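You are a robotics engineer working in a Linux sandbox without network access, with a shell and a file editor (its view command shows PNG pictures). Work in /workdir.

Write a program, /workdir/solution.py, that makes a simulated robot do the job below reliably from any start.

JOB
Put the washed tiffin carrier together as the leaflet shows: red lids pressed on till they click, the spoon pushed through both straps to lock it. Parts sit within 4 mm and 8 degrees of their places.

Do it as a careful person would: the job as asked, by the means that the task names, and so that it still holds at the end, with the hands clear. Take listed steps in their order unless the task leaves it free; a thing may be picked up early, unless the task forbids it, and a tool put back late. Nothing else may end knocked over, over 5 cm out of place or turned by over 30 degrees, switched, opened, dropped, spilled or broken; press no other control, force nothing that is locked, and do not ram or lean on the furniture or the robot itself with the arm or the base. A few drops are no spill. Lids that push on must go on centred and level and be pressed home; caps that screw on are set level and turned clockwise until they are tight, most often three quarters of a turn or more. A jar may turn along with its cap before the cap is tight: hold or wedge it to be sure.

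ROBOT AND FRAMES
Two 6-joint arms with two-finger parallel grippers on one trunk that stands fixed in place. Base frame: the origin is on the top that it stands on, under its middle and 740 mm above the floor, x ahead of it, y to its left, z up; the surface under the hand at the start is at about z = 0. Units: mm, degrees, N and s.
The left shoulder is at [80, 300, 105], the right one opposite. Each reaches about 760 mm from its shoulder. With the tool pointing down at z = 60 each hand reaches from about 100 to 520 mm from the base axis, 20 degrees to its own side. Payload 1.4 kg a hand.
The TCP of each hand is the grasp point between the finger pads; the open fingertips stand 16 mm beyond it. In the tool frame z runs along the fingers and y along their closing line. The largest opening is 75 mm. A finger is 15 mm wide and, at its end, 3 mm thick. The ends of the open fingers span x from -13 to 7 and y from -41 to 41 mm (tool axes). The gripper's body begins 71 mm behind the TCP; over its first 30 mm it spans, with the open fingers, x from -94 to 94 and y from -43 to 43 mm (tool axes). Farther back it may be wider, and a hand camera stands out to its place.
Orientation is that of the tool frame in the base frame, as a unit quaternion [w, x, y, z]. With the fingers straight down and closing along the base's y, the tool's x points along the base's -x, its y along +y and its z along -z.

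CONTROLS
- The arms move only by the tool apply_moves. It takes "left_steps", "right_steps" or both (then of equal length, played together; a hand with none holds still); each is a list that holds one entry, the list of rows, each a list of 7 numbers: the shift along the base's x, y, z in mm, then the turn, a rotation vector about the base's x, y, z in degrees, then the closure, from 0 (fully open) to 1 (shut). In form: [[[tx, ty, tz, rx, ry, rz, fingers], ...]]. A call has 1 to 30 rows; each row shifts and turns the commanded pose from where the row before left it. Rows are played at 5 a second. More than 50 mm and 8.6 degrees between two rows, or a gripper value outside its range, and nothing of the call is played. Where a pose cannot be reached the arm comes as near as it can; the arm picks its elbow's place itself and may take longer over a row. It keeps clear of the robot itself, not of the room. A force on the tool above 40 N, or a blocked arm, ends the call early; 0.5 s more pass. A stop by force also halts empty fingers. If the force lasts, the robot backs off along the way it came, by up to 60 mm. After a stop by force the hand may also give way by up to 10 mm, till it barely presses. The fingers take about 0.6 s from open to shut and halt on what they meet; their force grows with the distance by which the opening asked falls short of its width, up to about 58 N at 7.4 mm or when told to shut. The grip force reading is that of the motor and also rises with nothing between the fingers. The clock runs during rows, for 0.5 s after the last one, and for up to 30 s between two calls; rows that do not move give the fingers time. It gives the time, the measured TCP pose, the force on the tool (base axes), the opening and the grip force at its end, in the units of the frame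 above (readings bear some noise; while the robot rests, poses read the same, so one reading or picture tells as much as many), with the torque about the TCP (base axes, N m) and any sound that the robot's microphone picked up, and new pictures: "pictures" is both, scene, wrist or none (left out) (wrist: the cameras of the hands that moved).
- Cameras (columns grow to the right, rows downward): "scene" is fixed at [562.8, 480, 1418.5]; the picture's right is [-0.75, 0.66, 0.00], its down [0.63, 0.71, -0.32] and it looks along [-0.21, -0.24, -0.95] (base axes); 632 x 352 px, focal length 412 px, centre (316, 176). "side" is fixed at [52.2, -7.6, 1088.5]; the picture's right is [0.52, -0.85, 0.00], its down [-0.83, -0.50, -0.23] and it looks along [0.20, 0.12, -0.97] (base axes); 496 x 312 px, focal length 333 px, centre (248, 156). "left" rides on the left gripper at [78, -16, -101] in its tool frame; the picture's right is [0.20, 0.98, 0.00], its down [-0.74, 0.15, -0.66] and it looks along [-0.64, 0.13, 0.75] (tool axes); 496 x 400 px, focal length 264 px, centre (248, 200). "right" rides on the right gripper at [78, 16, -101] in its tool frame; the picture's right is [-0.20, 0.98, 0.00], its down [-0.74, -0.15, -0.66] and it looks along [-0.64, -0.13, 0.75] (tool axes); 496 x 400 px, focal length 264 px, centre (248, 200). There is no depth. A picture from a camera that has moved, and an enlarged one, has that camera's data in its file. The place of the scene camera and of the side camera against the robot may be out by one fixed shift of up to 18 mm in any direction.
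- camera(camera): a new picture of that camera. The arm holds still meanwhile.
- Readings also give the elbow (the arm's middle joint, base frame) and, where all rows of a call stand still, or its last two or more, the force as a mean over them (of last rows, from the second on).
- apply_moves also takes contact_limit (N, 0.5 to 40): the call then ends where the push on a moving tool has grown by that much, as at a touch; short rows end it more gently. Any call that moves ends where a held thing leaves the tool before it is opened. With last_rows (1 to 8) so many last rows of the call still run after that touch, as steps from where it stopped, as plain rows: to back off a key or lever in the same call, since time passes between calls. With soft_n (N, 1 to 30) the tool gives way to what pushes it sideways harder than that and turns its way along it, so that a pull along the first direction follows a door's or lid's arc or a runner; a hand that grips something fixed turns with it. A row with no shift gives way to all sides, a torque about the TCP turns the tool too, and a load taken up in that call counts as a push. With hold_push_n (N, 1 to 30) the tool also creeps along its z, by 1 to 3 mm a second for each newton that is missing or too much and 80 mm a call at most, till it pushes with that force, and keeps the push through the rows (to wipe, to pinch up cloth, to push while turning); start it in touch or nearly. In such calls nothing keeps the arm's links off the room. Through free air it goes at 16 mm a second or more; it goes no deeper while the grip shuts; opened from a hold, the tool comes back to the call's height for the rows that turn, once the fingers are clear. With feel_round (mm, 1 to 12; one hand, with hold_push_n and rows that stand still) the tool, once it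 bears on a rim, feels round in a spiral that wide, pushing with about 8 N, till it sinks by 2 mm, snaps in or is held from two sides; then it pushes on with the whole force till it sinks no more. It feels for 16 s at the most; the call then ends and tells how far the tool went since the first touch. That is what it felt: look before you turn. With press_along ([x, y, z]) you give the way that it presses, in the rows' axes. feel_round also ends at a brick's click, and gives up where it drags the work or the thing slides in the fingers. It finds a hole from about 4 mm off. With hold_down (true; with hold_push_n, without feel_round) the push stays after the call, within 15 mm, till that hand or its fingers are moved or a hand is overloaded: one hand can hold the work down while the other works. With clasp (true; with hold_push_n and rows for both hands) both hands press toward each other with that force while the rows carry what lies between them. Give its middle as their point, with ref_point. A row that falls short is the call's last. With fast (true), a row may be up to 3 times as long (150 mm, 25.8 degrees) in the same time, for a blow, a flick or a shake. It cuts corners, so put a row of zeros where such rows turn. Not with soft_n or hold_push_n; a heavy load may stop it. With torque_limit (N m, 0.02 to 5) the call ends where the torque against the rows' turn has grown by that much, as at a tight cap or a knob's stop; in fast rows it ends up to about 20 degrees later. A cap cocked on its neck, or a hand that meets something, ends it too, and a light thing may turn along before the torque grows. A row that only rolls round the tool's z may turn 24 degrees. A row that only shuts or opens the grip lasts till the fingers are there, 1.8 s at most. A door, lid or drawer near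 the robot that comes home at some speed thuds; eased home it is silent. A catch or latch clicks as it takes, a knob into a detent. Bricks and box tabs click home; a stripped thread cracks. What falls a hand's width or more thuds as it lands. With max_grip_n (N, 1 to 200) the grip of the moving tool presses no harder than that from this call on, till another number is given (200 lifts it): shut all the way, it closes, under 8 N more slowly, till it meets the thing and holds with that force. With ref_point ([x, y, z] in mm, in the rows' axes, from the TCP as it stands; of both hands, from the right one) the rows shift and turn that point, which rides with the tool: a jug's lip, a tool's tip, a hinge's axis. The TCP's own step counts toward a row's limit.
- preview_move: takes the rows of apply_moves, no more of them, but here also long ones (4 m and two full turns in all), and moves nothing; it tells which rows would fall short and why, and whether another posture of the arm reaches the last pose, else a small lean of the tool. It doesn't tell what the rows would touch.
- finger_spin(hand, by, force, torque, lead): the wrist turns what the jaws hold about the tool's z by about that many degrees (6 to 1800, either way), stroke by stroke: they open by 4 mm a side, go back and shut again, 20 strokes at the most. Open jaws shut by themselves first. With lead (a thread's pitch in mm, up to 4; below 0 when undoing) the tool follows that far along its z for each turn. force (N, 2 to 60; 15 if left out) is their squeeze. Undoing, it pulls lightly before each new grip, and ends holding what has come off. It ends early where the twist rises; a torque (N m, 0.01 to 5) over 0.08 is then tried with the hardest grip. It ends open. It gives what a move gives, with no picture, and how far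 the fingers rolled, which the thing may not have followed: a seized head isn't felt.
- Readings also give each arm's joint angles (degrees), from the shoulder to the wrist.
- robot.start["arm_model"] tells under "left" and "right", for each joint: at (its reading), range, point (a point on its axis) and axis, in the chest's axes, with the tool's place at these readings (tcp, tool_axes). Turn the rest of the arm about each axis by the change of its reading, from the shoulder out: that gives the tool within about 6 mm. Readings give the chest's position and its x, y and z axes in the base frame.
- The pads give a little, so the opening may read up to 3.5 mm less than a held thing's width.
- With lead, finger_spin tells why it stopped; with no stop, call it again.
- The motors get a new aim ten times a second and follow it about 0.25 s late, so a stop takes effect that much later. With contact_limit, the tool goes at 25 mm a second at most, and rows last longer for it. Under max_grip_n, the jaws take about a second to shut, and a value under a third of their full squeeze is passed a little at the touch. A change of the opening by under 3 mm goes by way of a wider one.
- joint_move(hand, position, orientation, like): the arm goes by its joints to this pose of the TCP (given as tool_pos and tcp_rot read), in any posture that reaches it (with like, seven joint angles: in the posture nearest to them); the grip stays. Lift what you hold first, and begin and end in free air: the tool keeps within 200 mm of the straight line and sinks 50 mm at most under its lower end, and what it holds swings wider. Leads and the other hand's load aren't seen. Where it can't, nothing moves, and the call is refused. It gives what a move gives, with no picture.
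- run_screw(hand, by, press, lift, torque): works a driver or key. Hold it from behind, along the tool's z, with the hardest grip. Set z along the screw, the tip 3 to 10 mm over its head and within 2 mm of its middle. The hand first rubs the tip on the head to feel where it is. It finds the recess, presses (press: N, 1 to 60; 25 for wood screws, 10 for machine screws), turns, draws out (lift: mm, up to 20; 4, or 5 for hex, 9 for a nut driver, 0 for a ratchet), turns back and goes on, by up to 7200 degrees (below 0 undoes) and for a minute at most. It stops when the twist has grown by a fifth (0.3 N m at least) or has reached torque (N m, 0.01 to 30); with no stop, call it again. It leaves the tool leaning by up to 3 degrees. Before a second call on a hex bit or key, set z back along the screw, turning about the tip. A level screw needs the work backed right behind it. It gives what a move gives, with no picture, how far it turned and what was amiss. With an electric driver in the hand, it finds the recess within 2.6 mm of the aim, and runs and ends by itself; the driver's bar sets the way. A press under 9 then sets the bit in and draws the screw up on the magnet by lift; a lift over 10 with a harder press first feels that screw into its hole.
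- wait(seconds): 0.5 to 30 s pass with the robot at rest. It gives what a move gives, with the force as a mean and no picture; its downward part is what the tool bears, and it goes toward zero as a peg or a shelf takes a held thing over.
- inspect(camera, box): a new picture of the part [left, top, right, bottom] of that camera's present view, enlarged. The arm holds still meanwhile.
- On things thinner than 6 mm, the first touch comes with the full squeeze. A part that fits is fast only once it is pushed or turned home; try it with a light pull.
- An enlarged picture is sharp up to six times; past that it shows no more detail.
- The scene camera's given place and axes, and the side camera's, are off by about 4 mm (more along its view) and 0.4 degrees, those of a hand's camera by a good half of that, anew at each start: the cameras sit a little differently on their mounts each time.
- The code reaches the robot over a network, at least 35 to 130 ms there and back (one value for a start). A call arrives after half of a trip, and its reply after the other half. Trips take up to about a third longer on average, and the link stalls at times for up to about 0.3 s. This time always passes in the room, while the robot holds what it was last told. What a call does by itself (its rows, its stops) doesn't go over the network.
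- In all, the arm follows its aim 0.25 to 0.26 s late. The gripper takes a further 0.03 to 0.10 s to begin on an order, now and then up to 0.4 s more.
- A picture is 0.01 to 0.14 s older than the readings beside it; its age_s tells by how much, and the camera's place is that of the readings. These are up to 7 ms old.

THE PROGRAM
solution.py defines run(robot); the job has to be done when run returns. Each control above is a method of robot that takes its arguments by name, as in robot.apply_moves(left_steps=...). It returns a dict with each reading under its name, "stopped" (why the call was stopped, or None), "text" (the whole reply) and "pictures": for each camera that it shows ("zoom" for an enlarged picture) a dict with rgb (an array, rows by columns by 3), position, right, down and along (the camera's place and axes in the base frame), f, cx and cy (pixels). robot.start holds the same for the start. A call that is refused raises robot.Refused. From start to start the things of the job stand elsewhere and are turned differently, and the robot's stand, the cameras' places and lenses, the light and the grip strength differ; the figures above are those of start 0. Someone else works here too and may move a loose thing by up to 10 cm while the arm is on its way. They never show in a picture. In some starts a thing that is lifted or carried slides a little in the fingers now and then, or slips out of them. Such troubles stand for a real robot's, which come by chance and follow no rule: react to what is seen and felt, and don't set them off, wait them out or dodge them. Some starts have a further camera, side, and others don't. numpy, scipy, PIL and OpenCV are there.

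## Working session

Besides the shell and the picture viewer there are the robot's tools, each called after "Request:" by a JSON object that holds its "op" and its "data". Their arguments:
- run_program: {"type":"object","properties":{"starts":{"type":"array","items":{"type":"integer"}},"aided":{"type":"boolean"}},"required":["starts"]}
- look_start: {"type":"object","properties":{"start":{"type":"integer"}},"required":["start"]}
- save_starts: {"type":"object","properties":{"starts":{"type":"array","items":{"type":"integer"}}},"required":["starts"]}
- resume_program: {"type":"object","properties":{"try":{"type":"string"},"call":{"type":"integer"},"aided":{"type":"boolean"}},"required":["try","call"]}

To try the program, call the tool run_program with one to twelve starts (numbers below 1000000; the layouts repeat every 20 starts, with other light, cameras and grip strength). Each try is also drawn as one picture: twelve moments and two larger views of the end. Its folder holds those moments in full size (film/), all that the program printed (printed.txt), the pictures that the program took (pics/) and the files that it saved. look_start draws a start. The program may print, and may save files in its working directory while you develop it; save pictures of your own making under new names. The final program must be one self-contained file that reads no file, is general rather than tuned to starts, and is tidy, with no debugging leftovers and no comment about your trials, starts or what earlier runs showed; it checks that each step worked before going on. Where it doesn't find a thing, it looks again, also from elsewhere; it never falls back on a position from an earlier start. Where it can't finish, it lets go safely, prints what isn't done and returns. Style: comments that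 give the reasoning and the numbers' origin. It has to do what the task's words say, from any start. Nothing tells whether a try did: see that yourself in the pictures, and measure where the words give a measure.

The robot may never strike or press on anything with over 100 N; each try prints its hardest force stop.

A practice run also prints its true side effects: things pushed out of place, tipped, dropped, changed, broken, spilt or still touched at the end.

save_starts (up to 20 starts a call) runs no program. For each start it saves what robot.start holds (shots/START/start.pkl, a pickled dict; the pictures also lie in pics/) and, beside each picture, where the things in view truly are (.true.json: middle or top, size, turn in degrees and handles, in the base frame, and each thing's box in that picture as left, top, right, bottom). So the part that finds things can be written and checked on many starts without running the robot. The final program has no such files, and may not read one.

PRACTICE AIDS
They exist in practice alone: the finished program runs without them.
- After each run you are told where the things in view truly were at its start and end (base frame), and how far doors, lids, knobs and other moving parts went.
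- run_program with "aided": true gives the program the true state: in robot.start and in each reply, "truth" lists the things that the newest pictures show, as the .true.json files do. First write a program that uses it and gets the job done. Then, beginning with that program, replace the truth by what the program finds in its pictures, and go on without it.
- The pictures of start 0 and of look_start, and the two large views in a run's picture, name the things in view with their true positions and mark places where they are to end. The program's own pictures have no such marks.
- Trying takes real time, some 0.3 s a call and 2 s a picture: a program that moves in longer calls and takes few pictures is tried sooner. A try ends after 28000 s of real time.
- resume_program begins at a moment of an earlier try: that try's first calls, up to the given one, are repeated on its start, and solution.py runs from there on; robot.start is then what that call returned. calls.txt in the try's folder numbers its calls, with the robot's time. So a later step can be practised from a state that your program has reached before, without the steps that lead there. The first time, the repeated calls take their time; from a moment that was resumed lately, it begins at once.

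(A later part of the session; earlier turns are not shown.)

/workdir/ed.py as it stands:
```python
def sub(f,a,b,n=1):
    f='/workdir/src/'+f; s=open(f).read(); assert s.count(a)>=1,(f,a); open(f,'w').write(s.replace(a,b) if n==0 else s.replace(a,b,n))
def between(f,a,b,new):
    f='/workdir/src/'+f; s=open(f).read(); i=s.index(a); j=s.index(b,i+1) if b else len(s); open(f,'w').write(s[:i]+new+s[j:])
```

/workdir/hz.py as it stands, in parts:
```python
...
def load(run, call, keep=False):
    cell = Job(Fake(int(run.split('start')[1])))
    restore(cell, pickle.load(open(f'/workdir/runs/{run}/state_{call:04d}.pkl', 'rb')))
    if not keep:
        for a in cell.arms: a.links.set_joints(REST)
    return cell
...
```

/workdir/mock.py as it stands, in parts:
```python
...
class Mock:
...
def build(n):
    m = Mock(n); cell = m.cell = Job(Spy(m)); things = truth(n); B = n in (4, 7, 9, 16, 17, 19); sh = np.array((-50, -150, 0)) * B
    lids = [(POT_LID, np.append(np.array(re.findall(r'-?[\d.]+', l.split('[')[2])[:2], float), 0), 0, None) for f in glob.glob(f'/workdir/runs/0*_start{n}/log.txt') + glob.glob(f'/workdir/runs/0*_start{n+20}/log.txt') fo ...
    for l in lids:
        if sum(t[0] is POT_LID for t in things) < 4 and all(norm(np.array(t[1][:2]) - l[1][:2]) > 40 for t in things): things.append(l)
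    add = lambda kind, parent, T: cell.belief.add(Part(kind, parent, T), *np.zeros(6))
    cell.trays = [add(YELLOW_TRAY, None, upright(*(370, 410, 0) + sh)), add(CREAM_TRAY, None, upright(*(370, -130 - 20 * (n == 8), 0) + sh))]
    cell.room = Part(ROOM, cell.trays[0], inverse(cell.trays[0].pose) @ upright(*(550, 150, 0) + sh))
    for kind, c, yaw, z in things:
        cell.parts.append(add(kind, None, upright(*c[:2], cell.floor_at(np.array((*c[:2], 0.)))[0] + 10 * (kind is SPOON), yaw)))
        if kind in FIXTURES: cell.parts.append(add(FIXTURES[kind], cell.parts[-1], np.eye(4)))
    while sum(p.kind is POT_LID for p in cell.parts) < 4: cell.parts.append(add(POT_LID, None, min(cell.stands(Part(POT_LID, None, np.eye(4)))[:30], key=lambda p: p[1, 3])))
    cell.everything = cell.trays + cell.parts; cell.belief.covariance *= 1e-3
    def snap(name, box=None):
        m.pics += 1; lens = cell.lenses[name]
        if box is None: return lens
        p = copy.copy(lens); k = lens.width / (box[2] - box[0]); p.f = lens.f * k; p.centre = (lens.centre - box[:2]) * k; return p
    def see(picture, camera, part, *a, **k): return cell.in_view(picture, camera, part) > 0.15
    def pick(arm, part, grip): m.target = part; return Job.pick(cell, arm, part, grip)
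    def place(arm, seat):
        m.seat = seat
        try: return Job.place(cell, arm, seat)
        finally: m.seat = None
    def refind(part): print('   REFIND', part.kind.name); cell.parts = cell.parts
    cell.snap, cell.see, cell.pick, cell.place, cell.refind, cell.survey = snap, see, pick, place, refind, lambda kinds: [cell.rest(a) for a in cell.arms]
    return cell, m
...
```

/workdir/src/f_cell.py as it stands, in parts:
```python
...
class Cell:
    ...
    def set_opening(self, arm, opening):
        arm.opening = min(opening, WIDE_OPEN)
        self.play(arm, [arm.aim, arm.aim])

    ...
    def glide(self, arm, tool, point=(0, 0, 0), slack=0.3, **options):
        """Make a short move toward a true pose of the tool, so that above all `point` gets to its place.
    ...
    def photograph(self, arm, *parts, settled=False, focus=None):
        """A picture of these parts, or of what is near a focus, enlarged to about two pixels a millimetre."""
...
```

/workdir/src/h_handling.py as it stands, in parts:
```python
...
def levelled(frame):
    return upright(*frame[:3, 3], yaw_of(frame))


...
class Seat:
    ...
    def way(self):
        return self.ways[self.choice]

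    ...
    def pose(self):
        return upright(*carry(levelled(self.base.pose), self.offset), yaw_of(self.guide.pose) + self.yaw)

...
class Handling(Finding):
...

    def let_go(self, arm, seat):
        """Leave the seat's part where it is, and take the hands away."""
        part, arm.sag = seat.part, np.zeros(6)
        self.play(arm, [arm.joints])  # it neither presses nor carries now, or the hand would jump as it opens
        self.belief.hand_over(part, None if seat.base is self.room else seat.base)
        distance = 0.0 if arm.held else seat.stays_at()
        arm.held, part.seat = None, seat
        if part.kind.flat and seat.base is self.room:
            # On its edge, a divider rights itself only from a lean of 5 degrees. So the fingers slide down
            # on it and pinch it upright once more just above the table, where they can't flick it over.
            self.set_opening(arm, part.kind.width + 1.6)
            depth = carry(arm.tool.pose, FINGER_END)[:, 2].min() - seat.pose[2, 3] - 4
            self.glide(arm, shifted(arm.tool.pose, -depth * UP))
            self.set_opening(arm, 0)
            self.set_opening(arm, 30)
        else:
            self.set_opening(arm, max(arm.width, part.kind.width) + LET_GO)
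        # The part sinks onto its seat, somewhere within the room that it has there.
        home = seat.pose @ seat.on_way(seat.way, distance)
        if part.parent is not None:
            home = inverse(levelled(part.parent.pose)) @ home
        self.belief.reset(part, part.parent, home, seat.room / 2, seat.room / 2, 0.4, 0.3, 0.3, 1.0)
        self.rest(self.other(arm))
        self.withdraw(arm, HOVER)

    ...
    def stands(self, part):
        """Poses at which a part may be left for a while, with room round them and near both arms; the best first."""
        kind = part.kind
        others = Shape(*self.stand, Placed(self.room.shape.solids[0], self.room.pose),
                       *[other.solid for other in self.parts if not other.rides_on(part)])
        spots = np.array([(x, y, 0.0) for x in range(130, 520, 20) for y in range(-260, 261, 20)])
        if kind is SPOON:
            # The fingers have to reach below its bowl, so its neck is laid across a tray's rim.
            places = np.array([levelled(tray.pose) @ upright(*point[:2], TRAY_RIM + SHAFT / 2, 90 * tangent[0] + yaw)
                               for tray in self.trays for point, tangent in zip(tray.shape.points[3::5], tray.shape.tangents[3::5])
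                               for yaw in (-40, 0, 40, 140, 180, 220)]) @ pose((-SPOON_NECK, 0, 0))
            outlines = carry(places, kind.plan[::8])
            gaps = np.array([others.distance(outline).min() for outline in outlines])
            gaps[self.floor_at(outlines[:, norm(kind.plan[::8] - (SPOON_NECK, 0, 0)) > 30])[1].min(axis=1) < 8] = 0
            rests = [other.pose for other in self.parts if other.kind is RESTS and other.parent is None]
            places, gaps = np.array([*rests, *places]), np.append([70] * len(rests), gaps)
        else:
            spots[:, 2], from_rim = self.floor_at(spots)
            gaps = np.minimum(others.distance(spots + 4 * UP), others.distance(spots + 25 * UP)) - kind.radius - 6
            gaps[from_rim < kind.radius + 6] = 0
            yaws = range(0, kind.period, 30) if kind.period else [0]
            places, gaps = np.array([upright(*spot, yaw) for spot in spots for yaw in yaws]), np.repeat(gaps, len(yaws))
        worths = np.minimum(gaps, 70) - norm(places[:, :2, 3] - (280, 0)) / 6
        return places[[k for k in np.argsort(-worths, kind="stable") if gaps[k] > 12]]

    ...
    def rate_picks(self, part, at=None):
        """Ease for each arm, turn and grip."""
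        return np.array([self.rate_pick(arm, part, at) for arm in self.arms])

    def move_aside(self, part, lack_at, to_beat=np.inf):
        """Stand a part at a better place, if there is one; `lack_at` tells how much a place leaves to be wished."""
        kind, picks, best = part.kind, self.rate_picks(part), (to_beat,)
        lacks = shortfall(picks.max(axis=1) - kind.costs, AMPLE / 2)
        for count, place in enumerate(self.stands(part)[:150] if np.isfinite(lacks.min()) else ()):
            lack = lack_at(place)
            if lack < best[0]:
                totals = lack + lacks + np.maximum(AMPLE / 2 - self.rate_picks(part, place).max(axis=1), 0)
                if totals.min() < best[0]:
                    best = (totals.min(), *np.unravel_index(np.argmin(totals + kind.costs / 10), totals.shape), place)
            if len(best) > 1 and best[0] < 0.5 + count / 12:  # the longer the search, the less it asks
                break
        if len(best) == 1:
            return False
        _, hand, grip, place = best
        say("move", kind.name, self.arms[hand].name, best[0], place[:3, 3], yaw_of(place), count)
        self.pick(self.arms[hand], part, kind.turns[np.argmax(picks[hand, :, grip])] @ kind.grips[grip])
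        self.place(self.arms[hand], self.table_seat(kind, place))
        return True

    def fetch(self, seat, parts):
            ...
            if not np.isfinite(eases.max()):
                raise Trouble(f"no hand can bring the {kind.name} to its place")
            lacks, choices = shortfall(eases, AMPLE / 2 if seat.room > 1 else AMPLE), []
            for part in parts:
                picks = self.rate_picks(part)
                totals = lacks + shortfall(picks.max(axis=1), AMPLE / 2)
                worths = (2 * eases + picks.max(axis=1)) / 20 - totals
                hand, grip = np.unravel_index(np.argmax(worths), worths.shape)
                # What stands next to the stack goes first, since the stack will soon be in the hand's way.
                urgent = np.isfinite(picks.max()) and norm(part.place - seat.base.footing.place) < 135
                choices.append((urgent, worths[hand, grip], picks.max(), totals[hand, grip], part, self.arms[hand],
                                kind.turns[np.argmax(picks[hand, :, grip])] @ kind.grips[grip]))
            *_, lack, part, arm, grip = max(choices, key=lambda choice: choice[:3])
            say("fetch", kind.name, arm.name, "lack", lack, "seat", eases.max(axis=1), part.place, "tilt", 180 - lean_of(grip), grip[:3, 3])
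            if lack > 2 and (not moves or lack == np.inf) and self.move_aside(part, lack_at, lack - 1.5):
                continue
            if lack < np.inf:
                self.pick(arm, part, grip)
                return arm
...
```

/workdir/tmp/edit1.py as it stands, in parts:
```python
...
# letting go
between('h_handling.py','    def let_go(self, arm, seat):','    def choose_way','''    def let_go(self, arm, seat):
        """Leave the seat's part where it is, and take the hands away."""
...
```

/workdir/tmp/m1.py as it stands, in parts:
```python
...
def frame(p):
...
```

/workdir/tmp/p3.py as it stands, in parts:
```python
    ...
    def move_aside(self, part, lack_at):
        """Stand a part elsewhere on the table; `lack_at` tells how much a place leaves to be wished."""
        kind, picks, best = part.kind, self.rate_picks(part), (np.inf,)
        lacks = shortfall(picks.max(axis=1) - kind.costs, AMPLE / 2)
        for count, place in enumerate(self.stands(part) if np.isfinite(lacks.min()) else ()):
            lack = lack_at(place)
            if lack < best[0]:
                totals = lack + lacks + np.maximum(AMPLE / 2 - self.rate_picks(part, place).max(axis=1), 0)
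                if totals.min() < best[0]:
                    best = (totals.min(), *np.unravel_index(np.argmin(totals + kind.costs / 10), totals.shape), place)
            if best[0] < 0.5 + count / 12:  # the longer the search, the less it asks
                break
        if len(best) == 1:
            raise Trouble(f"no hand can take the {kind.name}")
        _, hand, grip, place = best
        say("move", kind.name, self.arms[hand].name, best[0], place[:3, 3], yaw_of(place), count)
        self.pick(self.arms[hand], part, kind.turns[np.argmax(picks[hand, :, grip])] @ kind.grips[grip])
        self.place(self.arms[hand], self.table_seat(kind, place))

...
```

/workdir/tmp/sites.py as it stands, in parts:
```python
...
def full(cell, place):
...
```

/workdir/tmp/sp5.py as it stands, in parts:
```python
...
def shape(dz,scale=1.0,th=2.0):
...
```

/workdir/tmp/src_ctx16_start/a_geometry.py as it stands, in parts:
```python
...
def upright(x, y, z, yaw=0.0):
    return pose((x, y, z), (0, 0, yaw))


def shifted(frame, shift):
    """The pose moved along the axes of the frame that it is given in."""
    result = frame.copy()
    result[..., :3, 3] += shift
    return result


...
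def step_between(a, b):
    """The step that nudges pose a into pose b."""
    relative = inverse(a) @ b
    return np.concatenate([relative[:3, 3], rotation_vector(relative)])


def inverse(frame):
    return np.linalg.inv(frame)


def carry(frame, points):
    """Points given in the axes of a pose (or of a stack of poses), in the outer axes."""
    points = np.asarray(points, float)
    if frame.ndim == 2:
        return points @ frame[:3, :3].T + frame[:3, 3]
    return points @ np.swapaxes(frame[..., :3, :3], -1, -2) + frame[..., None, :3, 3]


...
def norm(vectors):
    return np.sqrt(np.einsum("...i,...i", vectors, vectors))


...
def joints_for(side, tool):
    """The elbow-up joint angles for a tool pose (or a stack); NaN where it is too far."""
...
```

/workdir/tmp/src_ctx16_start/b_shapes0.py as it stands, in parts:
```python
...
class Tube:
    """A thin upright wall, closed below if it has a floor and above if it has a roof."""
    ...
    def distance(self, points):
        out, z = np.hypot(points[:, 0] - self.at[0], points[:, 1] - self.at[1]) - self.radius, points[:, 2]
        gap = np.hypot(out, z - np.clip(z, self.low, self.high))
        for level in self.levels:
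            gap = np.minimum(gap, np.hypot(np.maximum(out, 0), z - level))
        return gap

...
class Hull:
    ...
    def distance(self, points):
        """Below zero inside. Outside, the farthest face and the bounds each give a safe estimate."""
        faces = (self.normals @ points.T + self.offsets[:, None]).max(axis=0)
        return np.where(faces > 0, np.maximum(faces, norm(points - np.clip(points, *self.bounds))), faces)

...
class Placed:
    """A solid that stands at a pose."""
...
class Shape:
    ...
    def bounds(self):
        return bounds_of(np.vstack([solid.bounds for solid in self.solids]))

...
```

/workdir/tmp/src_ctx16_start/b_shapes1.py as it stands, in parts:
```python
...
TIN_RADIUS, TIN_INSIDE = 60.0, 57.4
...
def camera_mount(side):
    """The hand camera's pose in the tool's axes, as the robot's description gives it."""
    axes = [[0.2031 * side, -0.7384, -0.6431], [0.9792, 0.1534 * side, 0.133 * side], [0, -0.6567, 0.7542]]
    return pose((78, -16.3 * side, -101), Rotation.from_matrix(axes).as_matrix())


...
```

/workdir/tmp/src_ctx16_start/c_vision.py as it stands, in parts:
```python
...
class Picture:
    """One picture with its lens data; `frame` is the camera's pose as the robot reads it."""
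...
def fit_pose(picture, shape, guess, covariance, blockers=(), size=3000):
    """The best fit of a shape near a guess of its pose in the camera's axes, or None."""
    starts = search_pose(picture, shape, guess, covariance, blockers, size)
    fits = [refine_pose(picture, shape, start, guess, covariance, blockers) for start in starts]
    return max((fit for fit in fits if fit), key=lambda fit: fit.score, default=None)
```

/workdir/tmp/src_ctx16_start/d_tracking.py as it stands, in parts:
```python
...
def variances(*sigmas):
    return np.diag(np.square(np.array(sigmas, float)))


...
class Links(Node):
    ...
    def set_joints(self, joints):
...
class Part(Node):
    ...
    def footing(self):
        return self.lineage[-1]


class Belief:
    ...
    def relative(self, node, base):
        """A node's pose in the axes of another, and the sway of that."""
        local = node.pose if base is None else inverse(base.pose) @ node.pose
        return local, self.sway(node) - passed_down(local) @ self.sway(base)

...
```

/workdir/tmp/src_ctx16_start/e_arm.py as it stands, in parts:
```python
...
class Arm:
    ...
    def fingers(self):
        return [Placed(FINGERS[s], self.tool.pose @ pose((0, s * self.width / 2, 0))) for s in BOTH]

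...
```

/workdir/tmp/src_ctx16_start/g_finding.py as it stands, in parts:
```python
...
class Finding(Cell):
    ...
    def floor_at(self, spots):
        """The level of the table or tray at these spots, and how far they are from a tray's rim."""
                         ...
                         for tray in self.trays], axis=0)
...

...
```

```bash
cd /workdir && cat > tmp/edit2.py <<'E'
from ed import *
between('h_handling.py','''        if part.kind.flat and seat.base is self.room:
            # On its edge''','''        else:
            self.set_opening(arm, max(arm.width''','''        if part.kind.flat and seat.base is self.room:
            self.balance(arm, part, seat.pose[2, 3])
''')
sub('h_handling.py','''    def let_go(self, arm, seat):''','''    def stands_free(self, arm, part):
        """Whether a divider's top is seen midway between the fingers."""
        guess, blockers = self.belief.relative(part, arm.camera)[0], self.blockers(arm.camera, part)
        fit = fit_pose(self.photograph(arm, part), part.shape, guess, variances(2, 2, 1, 7, 1, 1), blockers)
        return bool(fit) and abs(carry(arm.camera.local @ fit.in_camera, DIVIDER_HEIGHT * UP)[1]) < 2.3

    def balance(self, arm, part, floor):
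        """Leave a divider on its edge.

        It rights itself only from a lean of 5 degrees, and pads that spring back from a full squeeze
        flick it farther than that. So the fingers slide down on it, pinch it upright again lightly,
        and stay round it till it stands free between them.
        """
        self.set_opening(arm, part.kind.width + 1.6)
        self.glide(arm, shifted(arm.tool.pose, (floor + 4 - carry(arm.tool.pose, FINGER_END)[:, 2].min()) * UP))
        for _ in range(5):
            self.set_opening(arm, part.kind.width - 0.4)
            self.set_opening(arm, part.kind.width + 10)
            if self.stands_free(arm, part):
                break
        self.set_opening(arm, 30)

    def let_go(self, arm, seat):''')
E
PYTHONPATH=. python3 tmp/edit2.py; ls runs/035_start85/pics | head -5; cat runs/035_start85/pics/$(ls runs/035_start85/pics | grep json | grep -v true| tail -1); cat > t1.py <<'E'
from hz import *
import json
cell=load('034_start85',645,keep=True); arm=cell.arms[1]; part=arm.held
files=sorted(f for f in glob.glob('runs/035_start85/pics/*_right.png'))
for f in files:
    d=json.load(open(f[:-4]+'.json')); 
    if 'position' not in d: print(d.keys()); d=d[list(d)[0]]
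    cam=pose(d['position'],np.array([d['right'],d['down'],d['along']]).T)
    tool=cam@inverse(camera_mount(arm.side)); arm.links.set_joints(joints_for(arm.side,tool)); arm.width=13
    if part.parent is not None:
        T=levelled(part.pose); T[2,3]=4; T[:2,3]+=(0.7,0.8); part.parent=None; part.local=T; arm.held=None
    d['rgb']=cv2.imread(f)[...,::-1]; p=Picture(d)
    guess, blockers = cell.belief.relative(part, arm.camera)[0], cell.blockers(arm.camera, part)
    fit = fit_pose(p, part.shape, guess, variances(2, 2, 1, 7, 1, 1), blockers)
    print(os.path.basename(f), round(fit.support,2), fit.count, step_between(guess,fit.in_camera).round(1), carry(arm.camera.local @ fit.in_camera, DIVIDER_HEIGHT * UP).round(1))
E
python3 t1.py
```

```text
715_right.json
715_right.png
717_right.json
717_right.png
720_right.json
{"position": [198.4, -69.4, 97.4], "right": [0.1895, 0.9782, 0.0852], "down": [0.451, -0.1638, 0.8774], "along": [0.8722, -0.1277, -0.4721], "f": 264.3, "cx": 248.0, "cy": 200.0, "age_s": 0.027}715_right.png 0.74 173 [ 0.8 -1.2  0.  -0.2 -0.2 -0.9] [-4.8 -0.8 -3.7]
717_right.png 0.99 119 [  1.4   0.6   0.8 -10.7   0.2   0.8] [-5.4  5.9 -3.5]
720_right.png 0.97 166 [ 1.3 -0.5  0.2 -0.   0.2 -0.1] [-5.2 -0.6 -3.2]
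723_right.png 0.94 167 [ 1.6 -0.5  1.  10.7 -0.6  0.4] [-5.2 -5.7 -3.5]
727_right.png 0.96 167 [ 1.4 -0.1  0.8 10.5 -0.6  0.5] [-5.2 -5.7 -3.7]
730_right.png 0.95 167 [ 1.3  0.   0.7 10.5 -0.5  0.4] [-5.  -5.6 -3.6]
733_right.png 0.97 160 [ 1.7 -0.5  0.2 -0.   0.4 -0.1] [-5.6  0.1 -3.5]
736_right.png 0.97 164 [ 1.9 -0.4  0.3 -0.1  0.2 -0.1] [-5.7 -0.4 -3.6]
739_right.png 0.97 164 [ 1.9 -0.3  0.3 -0.1  0.2 -0.1] [-5.7 -0.4 -3.6]
742_right.png 0.97 164 [ 1.8 -0.1  0.3 -0.1  0.2 -0. ] [-5.7 -0.4 -3.5]
745_right.png 0.96 163 [ 2.  -0.6  0.3 -0.   0.3 -0.1] [-5.7 -0.4 -3.5]
748_right.png 0.95 164 [ 1.9 -0.5  0.3 -0.1  0.2 -0.1] [-5.7 -0.4 -3.6]
751_right.png 0.96 164 [ 1.7 -0.3  0.2  0.   0.3 -0.1] [-5.6 -0.4 -3.5]
754_right.png 0.96 164 [ 1.8 -0.2  0.2 -0.   0.3 -0.1] [-5.7 -0.5 -3.5]
757_right.png 0.96 164 [ 1.8 -0.2  0.2  0.   0.3 -0. ] [-5.7 -0.5 -3.4]
760_right.png 0.96 164 [ 1.7 -0.2  0.2  0.   0.3 -0. ] [-5.7 -0.5 -3.4]
763_right.png 0.97 164 [ 1.7 -0.2  0.2  0.   0.3 -0. ] [-5.7 -0.5 -3.4]
766_right.png 0.96 164 [ 1.7 -0.2  0.2  0.   0.3 -0. ] [-5.7 -0.5 -3.4]
769_right.png 0.96 165 [ 1.6 -0.3  0.2  0.   0.3 -0. ] [-5.7 -0.5 -3.4]
772_right.png 0.94 164 [ 1.7 -0.3  0.3 -0.   0.2  0. ] [-5.7 -0.5 -3.5]
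776_right.png 0.97 165 [ 1.7 -0.3  0.3  0.   0.2  0. ] [-5.7 -0.6 -3.5]
779_right.png 0.94 165 [ 1.7 -0.3  0.2  0.   0.1  0. ] [-5.8 -0.6 -3.5]
782_right.png 0.98 164 [ 1.9 -0.7  0.3 -0.   0.2 -0.1] [-5.7 -0.5 -3.6]
785_right.png 0.95 164 [ 1.9 -0.6  0.3 -0.   0.2 -0. ] [-5.7 -0.5 -3.6]
788_right.png 0.98 166 [ 1.9 -0.5  0.3 -0.   0.1 -0. ] [-5.8 -0.5 -3.5]
```

```bash
cd /workdir && cat > tmp/edit3.py <<'E'
from ed import *
between('h_handling.py','''            spots[:, 2], from_rim = self.floor_at(spots)''','''        worths = np.minimum(gaps, 70)''','''            # The part counts as a row of discs along its length.
            length, radius = kind.shape.bounds[1, :2]
            spine = np.outer(np.linspace(-1, 1, int((length - radius) / 6) + 1), (length - radius, 0, 0))
            spots = np.array([(x, y, 0.0) for x in range(130, 520, 20) for y in range(-260, 261, 20)])
            spots[:, 2] = self.floor_at(spots)[0]
            places = np.array([upright(*spot, yaw) for spot in spots for yaw in range(0, kind.period or 1, 30)])
            discs = carry(places, spine)
            gaps = np.min([others.distance(discs.reshape(-1, 3) + height * UP) for height in (4, 25)], axis=0)
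            gaps = gaps.reshape(len(places), -1).min(axis=1) - radius - 6
            gaps[self.floor_at(discs)[1].min(axis=1) < max(radius + 6, 14)] = 0
''')
sub('h_handling.py','''        spots = np.array([(x, y, 0.0) for x in range(130, 520, 20) for y in range(-260, 261, 20)])
        if kind is SPOON:''','''        if kind is SPOON:''')
sub('h_handling.py','''self.stands(part)[:150] if np.isfinite(lacks.min()) else ()):''','''self.stands(part) if np.isfinite(lacks.min()) else ()):''')
sub('h_handling.py','''            if len(best) > 1 and best[0] < 0.5 + count / 12:  # the longer the search, the less it asks
''','''            if (len(best) > 1 or count >= 150) and best[0] < 0.5 + count / 12:  # the longer the search, the less it asks
''')
sub('h_handling.py','''                # What stands next to the stack goes first, since the stack will soon be in the hand's way.
                urgent = np.isfinite(picks.max()) and norm(part.place - seat.base.footing.place) < 135
''','''                # A part goes first if the stack will later be in the hand's way.
                urgent = len(parts) > 1 and self.ease_later(part, seat.base.footing) < min(picks.max(), 2) - 0.5
''')
sub('h_handling.py','''    def move_aside(self''','''    def ease_later(self, part, frame):
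        """The ease with which a part can be taken once the frame is full."""
        hazards, self.hazards = self.hazards, [*self.hazards, Placed(FULL_STACK, frame.pose)]
        ease, self.hazards = self.rate_picks(part).max(), hazards
        return ease

    def move_aside(self''')
E
PYTHONPATH=. python3 tmp/edit3.py; grep -n "^class \|    def __init__" src/b_shapes0.py; sed -n 1,20p src/b_shapes1.py; python3 - <<'E'
from hz import *
for k in (FRAME,TWO_WELL_TIN,GROOVED_TIN,POT,POT_LID,LONG_DIVIDER,FLAT_LID,KNOB_LID,HANDLE): print(k.name,k.shape.bounds.round(1).tolist(),k.radius)
E
```

```text
21:class Tube:
24:    def __init__(self, radius, low, high, floor=False, roof=False, at=(0, 0)):
55:class Hull:
58:    def __init__(self, points, margin=0.0):
77:class Rod:
80:    def __init__(self, a, b, radius):
94:class Placed:
97:    def __init__(self, solid, frame):
108:class Shape:
111:    def __init__(self, *solids):

# ======================================================================================
# The parts, the room and the hand. All measures are in mm and were taken from close-up
# pictures. A part's origin is the middle of its foot, and its x runs along the strap line.
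# ======================================================================================

BOTH = (-1, 1)
STRAP_IN, STRAP_OUT, STRAP_TOP = 65.3, 68.0, 184.0
WINDOW_LOW, WINDOW_HIGH = 167.0, 173.0
TIN_RADIUS, TIN_INSIDE = 60.0, 57.4
TIN_FOOT, TIN_FLOOR = 5.0, 4.0  # the narrow foot that nests in the tier below; the floor's level
WELL_TIN, DEEP_TIN = 48.0, 57.0  # heights
WELL = 29.5  # the two wells lie this far to either side of the strap line
POT_HEIGHT, POT_LID_HEIGHT, POT_LID_SKIRT = 30.0, 10.5, 7.0
DIVIDER_HEIGHT, GROOVE_TOP = 28.0, 30.0
TRAY_FLOOR, TRAY_RIM, SPOON_REST = 4.0, 10.0, 10.5


def frame_shape():
    shape = Shape(Tube(59.9, 0, 7.5), Tube(58.6, 3.8, 7.5, floor=True))
frame [[-67.8, -59.9, 0.0], [67.8, 59.9, 183.8]] 68.73136110975832
two-well tin [[-72.8, -59.6, 3.5], [72.8, 59.6, 47.8]] 74.46536107479773
deep tin [[-72.8, -59.6, 3.5], [72.8, 59.6, 56.8]] 74.46536107479773
pot [[-22.1, -22.1, 1.7], [22.1, 22.1, 29.8]] 22.500000000000004
red lid [[-25.6, -25.6, 0.1], [25.6, 25.6, 10.3]] 26.000000000000004
long divider [[-51.8, -1.4, 0.2], [51.8, 1.4, 27.8]] 52.02163011671203
flat lid [[-55.2, -55.2, 0.1], [55.2, 55.2, 13.9]] 55.50000000000001
knobbed lid [[-60.2, -60.2, 5.1], [60.2, 60.2, 20.9]] 60.50000000000001
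handle [[-75.4, -15.8, 0.2], [75.4, 15.8, 55.7]] 76.88836223989873
```

```bash
cd /workdir && sed -n 21,53p src/b_shapes0.py; sed -n 150,217p src/b_shapes1.py
```

```text
class Tube:
    """A thin upright wall, closed below if it has a floor and above if it has a roof."""

    def __init__(self, radius, low, high, floor=False, roof=False, at=(0, 0)):
        self.radius, self.low, self.high, self.at = radius, low, high, np.array([*at, 0.0])
        self.levels = [level for level, closed in ((low, floor), (high, roof)) if closed]
        self.bounds = np.array([[-radius, -radius, low], [radius, radius, high]]) + self.at

    def distance(self, points):
        out, z = np.hypot(points[:, 0] - self.at[0], points[:, 1] - self.at[1]) - self.radius, points[:, 2]
        gap = np.hypot(out, z - np.clip(z, self.low, self.high))
        for level in self.levels:
            gap = np.minimum(gap, np.hypot(np.maximum(out, 0), z - level))
        return gap

    def hides(self, points, eye):
        start = points - self.at
        ray = unit(eye - points)
        a = (ray[:, :2] ** 2).sum(1) + 1e-9
        b = (start[:, :2] * ray[:, :2]).sum(1)
        square = b * b - a * ((start[:, :2] ** 2).sum(1) - self.radius ** 2)
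        hidden = np.zeros(len(points), bool)
        length = norm(eye - points)
        for sign in (-1, 1):
            reach = (-b + sign * np.sqrt(np.maximum(square, 0))) / a
            level = start[:, 2] + reach * ray[:, 2]
            hidden |= (square > 0) & (reach > 0.3) & (reach < length) & (level > self.low) & (level < self.high)
        for level in self.levels:
            reach = (level - start[:, 2]) / np.where(np.abs(ray[:, 2]) < 1e-6, 1e-6, ray[:, 2])
            spot = start[:, :2] + reach[:, None] * ray[:, :2]
            hidden |= (reach > 0.3) & (reach < length) & (norm(spot) < self.radius)
        return hidden

    """The hand camera's pose in the tool's axes, as the robot's description gives it."""
    axes = [[0.2031 * side, -0.7384, -0.6431], [0.9792, 0.1534 * side, 0.133 * side], [0, -0.6567, 0.7542]]
    return pose((78, -16.3 * side, -101), Rotation.from_matrix(axes).as_matrix())


RAIL = Hull(corners((-94, 12), (-43, 43), (-86, -66)))


def palm_shape(side):
    """The rail, the motors and the camera on its stalk."""
    camera = (84, -16 * side, -110)
    shape = Shape(RAIL).box((-94, -73), (-30, 30), (-100, -82))
    return shape.solid(Rod((-44, 0, -110), (-44, 0, -166), 35), Rod((-20, 0, -114), camera, 6), Rod(camera, camera, 17))


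def holder_shape():
    """The two cheeks between which a divider stands."""
    return Shape().box((-20, 20), (1.8, 6), (0, 11)).box((-20, 20), (-6, -1.8), (0, 11))


def rests_shape():
    """The two blocks on which the spoon lies, in the spoon's axes."""
    zs = (-SPOON_REST, -SHAFT / 2)
    return Shape().box((-63, -57), (-15, 15), zs).box((52, 58), (-15, 15), zs)


def tray_shape(x, y):
    """A tray that reaches this far from its middle; its corners are rounded."""
    shape = Shape().box((-x, x), (-y, y), (0, TRAY_FLOOR))
    for side in BOTH:
        for inward in (0, 3):
            shape.line(*corners([side * (x - inward)], (20 - y, y - 20), [TRAY_RIM]), label="rim", spacing=10)
            shape.line(*corners((20 - x, x - 20), [side * (y - inward)], [TRAY_RIM]), label="rim", spacing=10)
        shape.box((side * (x - 4), side * x), (-y, y), (0, TRAY_RIM)).box((-x, x), (side * (y - 4), side * y), (0, TRAY_RIM))
    return shape


# The work corner, from the middle of the leaflet's foot: the leaflet (A3, leaning back by 25
# degrees), the three walls, the table's free edge, and the point midway between the two trays.
# The corner is told from the trays, so the side walls are taken 10 mm nearer than they are.
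LEAFLET = np.array([(0, -210, 0), (0, 210, 0), (125, 210, 268), (125, -210, 268)], float)
WALL_AHEAD, WALL_ASIDE, TABLE_EDGE = 200.0, 590.0, -620.0
BETWEEN_TRAYS = np.array([-180.0, -10.0, 0.0])


def room_shape():
    far = 2000
    shape = Shape(Hull(np.vstack([LEAFLET, LEAFLET * (1, 1, 0) + (10, 0, 0)]), -0.15))
    shape.box((-far, far), (-far, far), (-100, 0)).box((WALL_AHEAD, far), (-far, far), (0, far))
    for side in BOTH:
        shape.box((-far, far), (side * WALL_ASIDE, side * far), (0, far))
    return shape


# The robot refuses moves that, by its readings, come within this margin of its pole or the arms' feet.
KEEP_OUT_MARGIN = 16.0
KEEP_OUT = [Rod((0, 0, 60), (-110, 0, 540), 20)] + [
    solid for side in BOTH for solid in (Hull(corners((35, 82), (201 * side, 399 * side), (0, 42))),
                                         Tube(44, 0, 85, roof=True, at=(60, 300 * side)))]


def stand_solids():
    """The robot's camera pole, which leans back, and the arms' feet, in the base frame."""
    solids = [Tube(52, 0, 40, roof=True), Rod((0, 0, 0), (0, 0, 100), 40), Rod((0, 0, 60), (-110, 0, 540), 28)]
    for side in BOTH:
        solids += [Hull(corners((24, 96), (side * 200, side * 400), (0, 20))),
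                   Tube(45, 0, 60, roof=True, at=(60, side * 300))]
    return solids
```

```bash
cd /workdir && python3 - <<'E'
from ed import *
sub('b_shapes1.py','''def holder_shape():''','''FULL_STACK = Tube(TIN_RADIUS, 0, 147, roof=True)  # the three tins in the frame


def holder_shape():''')
E
pkill -f fuzz.py; export OMP_NUM_THREADS=1 OPENBLAS_NUM_THREADS=1; sed -i 's/cell.snap, cell.see, cell.pick/cell.stands_free = lambda *a: True; cell.snap, cell.see, cell.pick/' mock.py; grep SEED tmp/f1.txt | tail -3;  (python3 fuzz.py 122 130 143 > tmp/m1.txt 2>&1 &) ; V=1 timeout 300 python3 fuzz.py 123 > tmp/m2.txt 2>&1; cat tmp/m1.txt | uniq; grep -v watch tmp/m2.txt | uniq | head -50
```

```text
SEED 157 DONE calls 930 cpu 63
SEED 158 DONE calls 849 cpu 32
SEED 159 DONE calls 903 cpu 33
   shove red lid [340.   2.   4.] -> [366. -45.   4.]
   TROUBLE the red lid isn't where it was
   REFIND red lid
   shove red lid [ 322. -164.    4.] -> [ 284. -120.    4.]
   TROUBLE the red lid isn't where it was
   REFIND red lid
   TROUBLE no hand gets a good hold on the long divider
SEED 122 FAILED no hand gets a good hold on the long divider calls 287 cpu 17
   shove red lid [475. 103.   0.] -> [504. 138.   0.]
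   TROUBLE the red lid isn't where it was
   REFIND red lid
   shove flat lid [468. -25.   4.] -> [441. -84.   4.]
   TROUBLE the flat lid isn't where it was
   REFIND flat lid
   shove pot [ 295. -219.    4.] -> [ 313. -172.    4.]
   TROUBLE the pot isn't where it was
   REFIND pot
   TROUBLE no hand gets a good hold on the red lid
SEED 130 FAILED no hand gets a good hold on the red lid calls 676 cpu 29
   move frame left 1.7 [250. 140.   0.] 30.0 22
   shove pot [ 57. -89.   0.] -> [ 126. -100.    0.]
   TROUBLE the pot isn't where it was
   REFIND pot
   shove pot [ 579. -146.    0.] -> [ 634. -189.    0.]
   TROUBLE the pot isn't where it was
   REFIND pot
   TROUBLE no hand gets a good hold on the long divider
SEED 143 FAILED no hand gets a good hold on the long divider calls 320 cpu 41
   shove frame [229. 152.   0.] -> [194. 158.   0.]
   rehearse [193.62 158.49   0.  ] 14 [ 0.    2.8   2.8   0.26  0.   -1.64  0.   -4.   -3.8  -1.24  0.28  0.  ]
   PUT two-well tin cpu 4 MB 123
   fetch two-well tin left lack inf seat [-inf 11.2] [290. 330.   4.] tilt 10.0 [50.05 30.7  47.97]
   move two-well tin left 0.0 [350. 140.   0.] 30.0 1
   PICK left two-well tin
   PLACE left two-well tin
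      way 1 0 12.0
      after True [0. 0. 0. 0.]
   fetch two-well tin right lack 0.0 seat [-inf 11.2] [350. 140.   0.] tilt 36.0 [-7.03 58.52 48.06]
   PICK right two-well tin
   PLACE right two-well tin
      way 1 0 12.0
      enter 6 0 True [0.01 0.48 0.21 0.26] [ 0.25  0.41  0.01  0.14 -0.16  0.26]
      after True [0. 0. 0. 0.]
   PUT pot cpu 6 MB 123
   fetch pot right lack 0.0 seat [2.59 3.31] [ 579. -146.    0.] tilt 38.0 [-5.06 -2.25 32.92]
   PICK right pot
   PLACE right pot
      way 21 0 4.0
      enter 3 0 True [0.   0.15 0.14 0.  ] [ 0.14  0.06  0.    0.02 -0.14  0.43]
      after True [0. 0. 0. 0.]
   PUT pot cpu 8 MB 123
   fetch pot left lack 0.0 seat [3.31 1.32] [ 57. -89.   0.] tilt 38.0 [-5.06 -2.25 32.92]
   PICK left pot
   PLACE left pot
      way 5 0 4.3
      enter 3 0 True [-0.02  0.45  0.41  0.  ] [-0.11 -0.44 -0.02 -0.4  -0.1   0.42]
      after True [0. 0. 0. 0.]
   PUT red lid cpu 10 MB 123
   fetch red lid left lack 0.0 seat [-0.01 -0.17] [319.  24.   4.] tilt 0.0 [ 0.  -0.  18.5]
   PICK left red lid
   PLACE left red lid
      way 23 0 0.4
     reply {'heard': 'snap'}
   PUT red lid cpu 11 MB 123
   fetch red lid right lack 0.0 seat [-0.17  0.25] [ 355. -208.    4.] tilt 20.0 [-1.54 -2.67 19.93]
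   shove red lid [ 355. -208.    4.] -> [ 288. -275.    4.]
   TROUBLE the red lid isn't where it was
   REFIND red lid
   fetch red lid right lack 0.0 seat [-0.17  0.25] [ 288.25 -275.19    4.  ] tilt 20.0 [-2.06  2.29 19.93]
   PICK right red lid
   PLACE right red lid
      way 26 0 0.6
     reply {'heard': 'snap'}
   PUT deep tin cpu 14 MB 123
   fetch deep tin left lack inf seat [-0.41 11.2 ] [450. 330.   4.] tilt 10.0 [-50.05 -30.7   56.97]
   move deep tin left 0.0 [330. -80.   4.] 90.0 0
   PICK left deep tin
   PLACE left deep tin
```

```bash
cd /workdir && export OMP_NUM_THREADS=1 OPENBLAS_NUM_THREADS=1; tail -1 tmp/m2.txt; cat >> fuzz.py <<'E'
    if r != 'DONE' and os.environ.get('DBG'): exec(open(os.environ['DBG']).read())
E
cat > tmp/dbg.py <<'E'
print([(p.kind.name, p.place.round().tolist()) for p in cell.parts if p.parent is None])
for p in cell.parts:
    if p.kind.name in r and p.parent is None:
        print(p.kind.name, p.place, 'picks', cell.rate_picks(p).max(axis=(1, 2)), 'stands', len(cell.stands(p)))
print([a.links.errors.round(1) for a in cell.arms])
E
(DBG=../dbg.py V=1 python3 fuzz.py 122 130 2>&1 | uniq | grep -v -E "watch|after|way|PICK|PLACE|enter|snap" > tmp/m1.txt &) ; DBG=../dbg.py V=1 python3 fuzz.py 143 2>&1 | uniq | grep -v -E "watch|after|way|PICK|PLACE|enter|snap" | tail -8 | cut -c1-700; sleep 5; grep -B4 -A4 SEED tmp/m1.txt | cut -c1-700; grep "red lid" tmp/m1.txt | tail -42 | head -22
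```

```text
SEED 123 FAILED the spoon isn't where it was calls 2132 cpu 101
   fetch long divider left lack inf seat [ 0.24 -5.14] [ 495. -180.    4.] tilt 0.0 [-30.   0.  34.]
   TROUBLE no hand gets a good hold on the long divider
   fetch long divider left lack inf seat [ 0.24 -5.14] [ 495. -180.    4.] tilt 0.0 [-30.   0.  34.]
   TROUBLE no hand gets a good hold on the long divider
SEED 143 FAILED no hand gets a good hold on the long divider calls 320 cpu 42
[('frame', [250.0, 140.0, 0.0]), ('pot', [634.0, -189.0, 0.0]), ('two-well tin', [290.0, 490.0, 4.0]), ('pot', [494.0, -279.0, 4.0]), ('long divider', [495.0, -180.0, 4.0]), ('short divider', [445.0, -180.0, 4.0]), ('flat lid', [468.0, -25.0, 4.0]), ('knobbed lid', [450.0, 490.0, 4.0]), ('handle', [336.0, -362.0, 0.0]), ('spoon', [235.0, -90.0, 14.0]), ('red lid', [64.0, 106.0, 0.0]), ('red lid', [355.0, -208.0, 4.0])]
long divider [ 495. -180.    4.] picks [-inf -inf] stands 694
[array([-0.6,  0.7,  0. ,  1.5, -2.2, -0.2, -0.4,  4.8, -3.2,  0. , -1. ]), array([-0.1, -0.4, -0.5, -7.2,  1.3,  0.9, -2.2,  0.8, -1.9, -0.7,  1. ])]
   fetch long divider left lack inf seat [0.24 -inf] [ 495. -180.    4.] tilt 0.0 [-30.   0.  34.]
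   TROUBLE no hand gets a good hold on the long divider
   fetch long divider left lack inf seat [0.24 -inf] [ 495. -180.    4.] tilt 0.0 [-30.   0.  34.]
   TROUBLE no hand gets a good hold on the long divider
SEED 122 FAILED no hand gets a good hold on the long divider calls 287 cpu 16
[('frame', [350.0, 150.0, 0.0]), ('two-well tin', [290.0, 330.0, 4.0]), ('pot', [377.0, -380.0, 0.0]), ('pot', [127.0, -93.0, 0.0]), ('long divider', [495.0, -180.0, 4.0]), ('short divider', [445.0, -180.0, 4.0]), ('flat lid', [468.0, -25.0, 4.0]), ('knobbed lid', [450.0, 490.0, 4.0]), ('handle', [309.0, -263.0, 4.0]), ('spoon', [235.0, -90.0, 14.0]), ('red lid', [284.0, -120.0, 4.0]), ('red lid', [639.0, -184.0, 0.0])]
long divider [ 495. -180.    4.] picks [-inf -inf] stands 605
[array([-0.9, -0.2,  0. ,  3.1, -1.4, -0.2, -0.6, -0.5, -1.9,  0.1,  0.1]), array([ 0.1,  0.1, -0.1, -6.5,  0. ,  2.8, -6.6,  4.8, -3.5, -0.4,  0.6])]
   rehearse [350. 150.   0.] -90 [ 0.   -3.2  -3.2   0.26  0.   -1.14  0.   -4.   -3.8  -1.38 -1.83  0.  ]
--
   fetch red lid left lack inf seat [3.25 -inf] [ 648. -118.    0.] tilt 20.0 [ 3.08  0.   19.25]
   TROUBLE no hand gets a good hold on the red lid
   fetch red lid left lack inf seat [3.25 -inf] [ 648. -118.    0.] tilt 20.0 [ 3.08  0.   19.25]
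   TROUBLE no hand gets a good hold on the red lid
SEED 130 FAILED no hand gets a good hold on the red lid calls 676 cpu 29
[('frame', [350.0, 150.0, 0.0]), ('holder', [495.0, -180.0, 4.0]), ('holder', [445.0, -180.0, 4.0]), ('knobbed lid', [450.0, 490.0, 4.0]), ('handle', [340.0, -287.0, 4.0]), ('spoon', [235.0, -90.0, 14.0]), ('red lid', [648.0, -118.0, 0.0])]
red lid [ 648. -118.    0.] picks [-inf -inf] stands 222
[array([ 0.1,  0.5, -0.4,  0.6,  0.1,  3.1,  0.4,  0.4, -3.4, -0. , -0.3]), array([-0. , -0.9, -0.2, -3.5, -1.6,  2.9, -1.6,  2.2, -2.8,  0.3, -0.3])]
   fetch red lid left lack 0.0 seat [-0.17 -1.34] [365.6  -44.93   4.  ] tilt 38.0 [-4.48  3.26 19.42]
[('frame', [350.0, 150.0, 0.0]), ('two-well tin', [290.0, 330.0, 4.0]), ('pot', [377.0, -380.0, 0.0]), ('pot', [127.0, -93.0, 0.0]), ('long divider', [495.0, -180.0, 4.0]), ('short divider', [445.0, -180.0, 4.0]), ('flat lid', [468.0, -25.0, 4.0]), ('knobbed lid', [450.0, 490.0, 4.0]), ('handle', [309.0, -263.0, 4.0]), ('spoon', [235.0, -90.0, 14.0]), ('red lid', [284.0, -120.0, 4.0]), ('red lid', [639.0, -184.0, 0.0])]
   PUT red lid cpu 25 MB 143
   fetch red lid left lack 0.0 seat [ 0.25 -3.33] [314.  -6.   4.] tilt 20.0 [-2.81 -1.25 19.93]
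   PUT red lid cpu 27 MB 143
   fetch red lid left lack 0.0 seat [-0.17 -1.81] [475. 103.   0.] tilt 38.0 [ 1.71  5.27 19.42]
   shove red lid [475. 103.   0.] -> [504. 138.   0.]
   TROUBLE the red lid isn't where it was
   REFIND red lid
   fetch red lid left lack 0.0 seat [-0.17 -1.81] [504.07 138.5    0.  ] tilt 38.0 [-2.77 -4.8  19.42]
   PUT red lid cpu 44 MB 155
   fetch red lid right lack 9.8 seat [ 1.07 -8.69] [ 328. -372.    0.] tilt 46.0 [ 0.68  6.44 18.65]
   move red lid right 0.0 [350. -40.   4.] 0.0 0
   fetch red lid left lack 0.0 seat [ 1.07 -8.69] [350. -40.   4.] tilt 20.0 [ 2.81  1.25 19.93]
   PUT red lid cpu 46 MB 155
   fetch red lid left lack inf seat [3.25 -inf] [ 648. -118.    0.] tilt 20.0 [ 3.08  0.   19.25]
   TROUBLE no hand gets a good hold on the red lid
   fetch red lid left lack inf seat [3.25 -inf] [ 648. -118.    0.] tilt 20.0 [ 3.08  0.   19.25]
   TROUBLE no hand gets a good hold on the red lid
   fetch red lid left lack inf seat [3.25 -inf] [ 648. -118.    0.] tilt 20.0 [ 3.08  0.   19.25]
   TROUBLE no hand gets a good hold on the red lid
   fetch red lid left lack inf seat [3.25 -inf] [ 648. -118.    0.] tilt 20.0 [ 3.08  0.   19.25]
```

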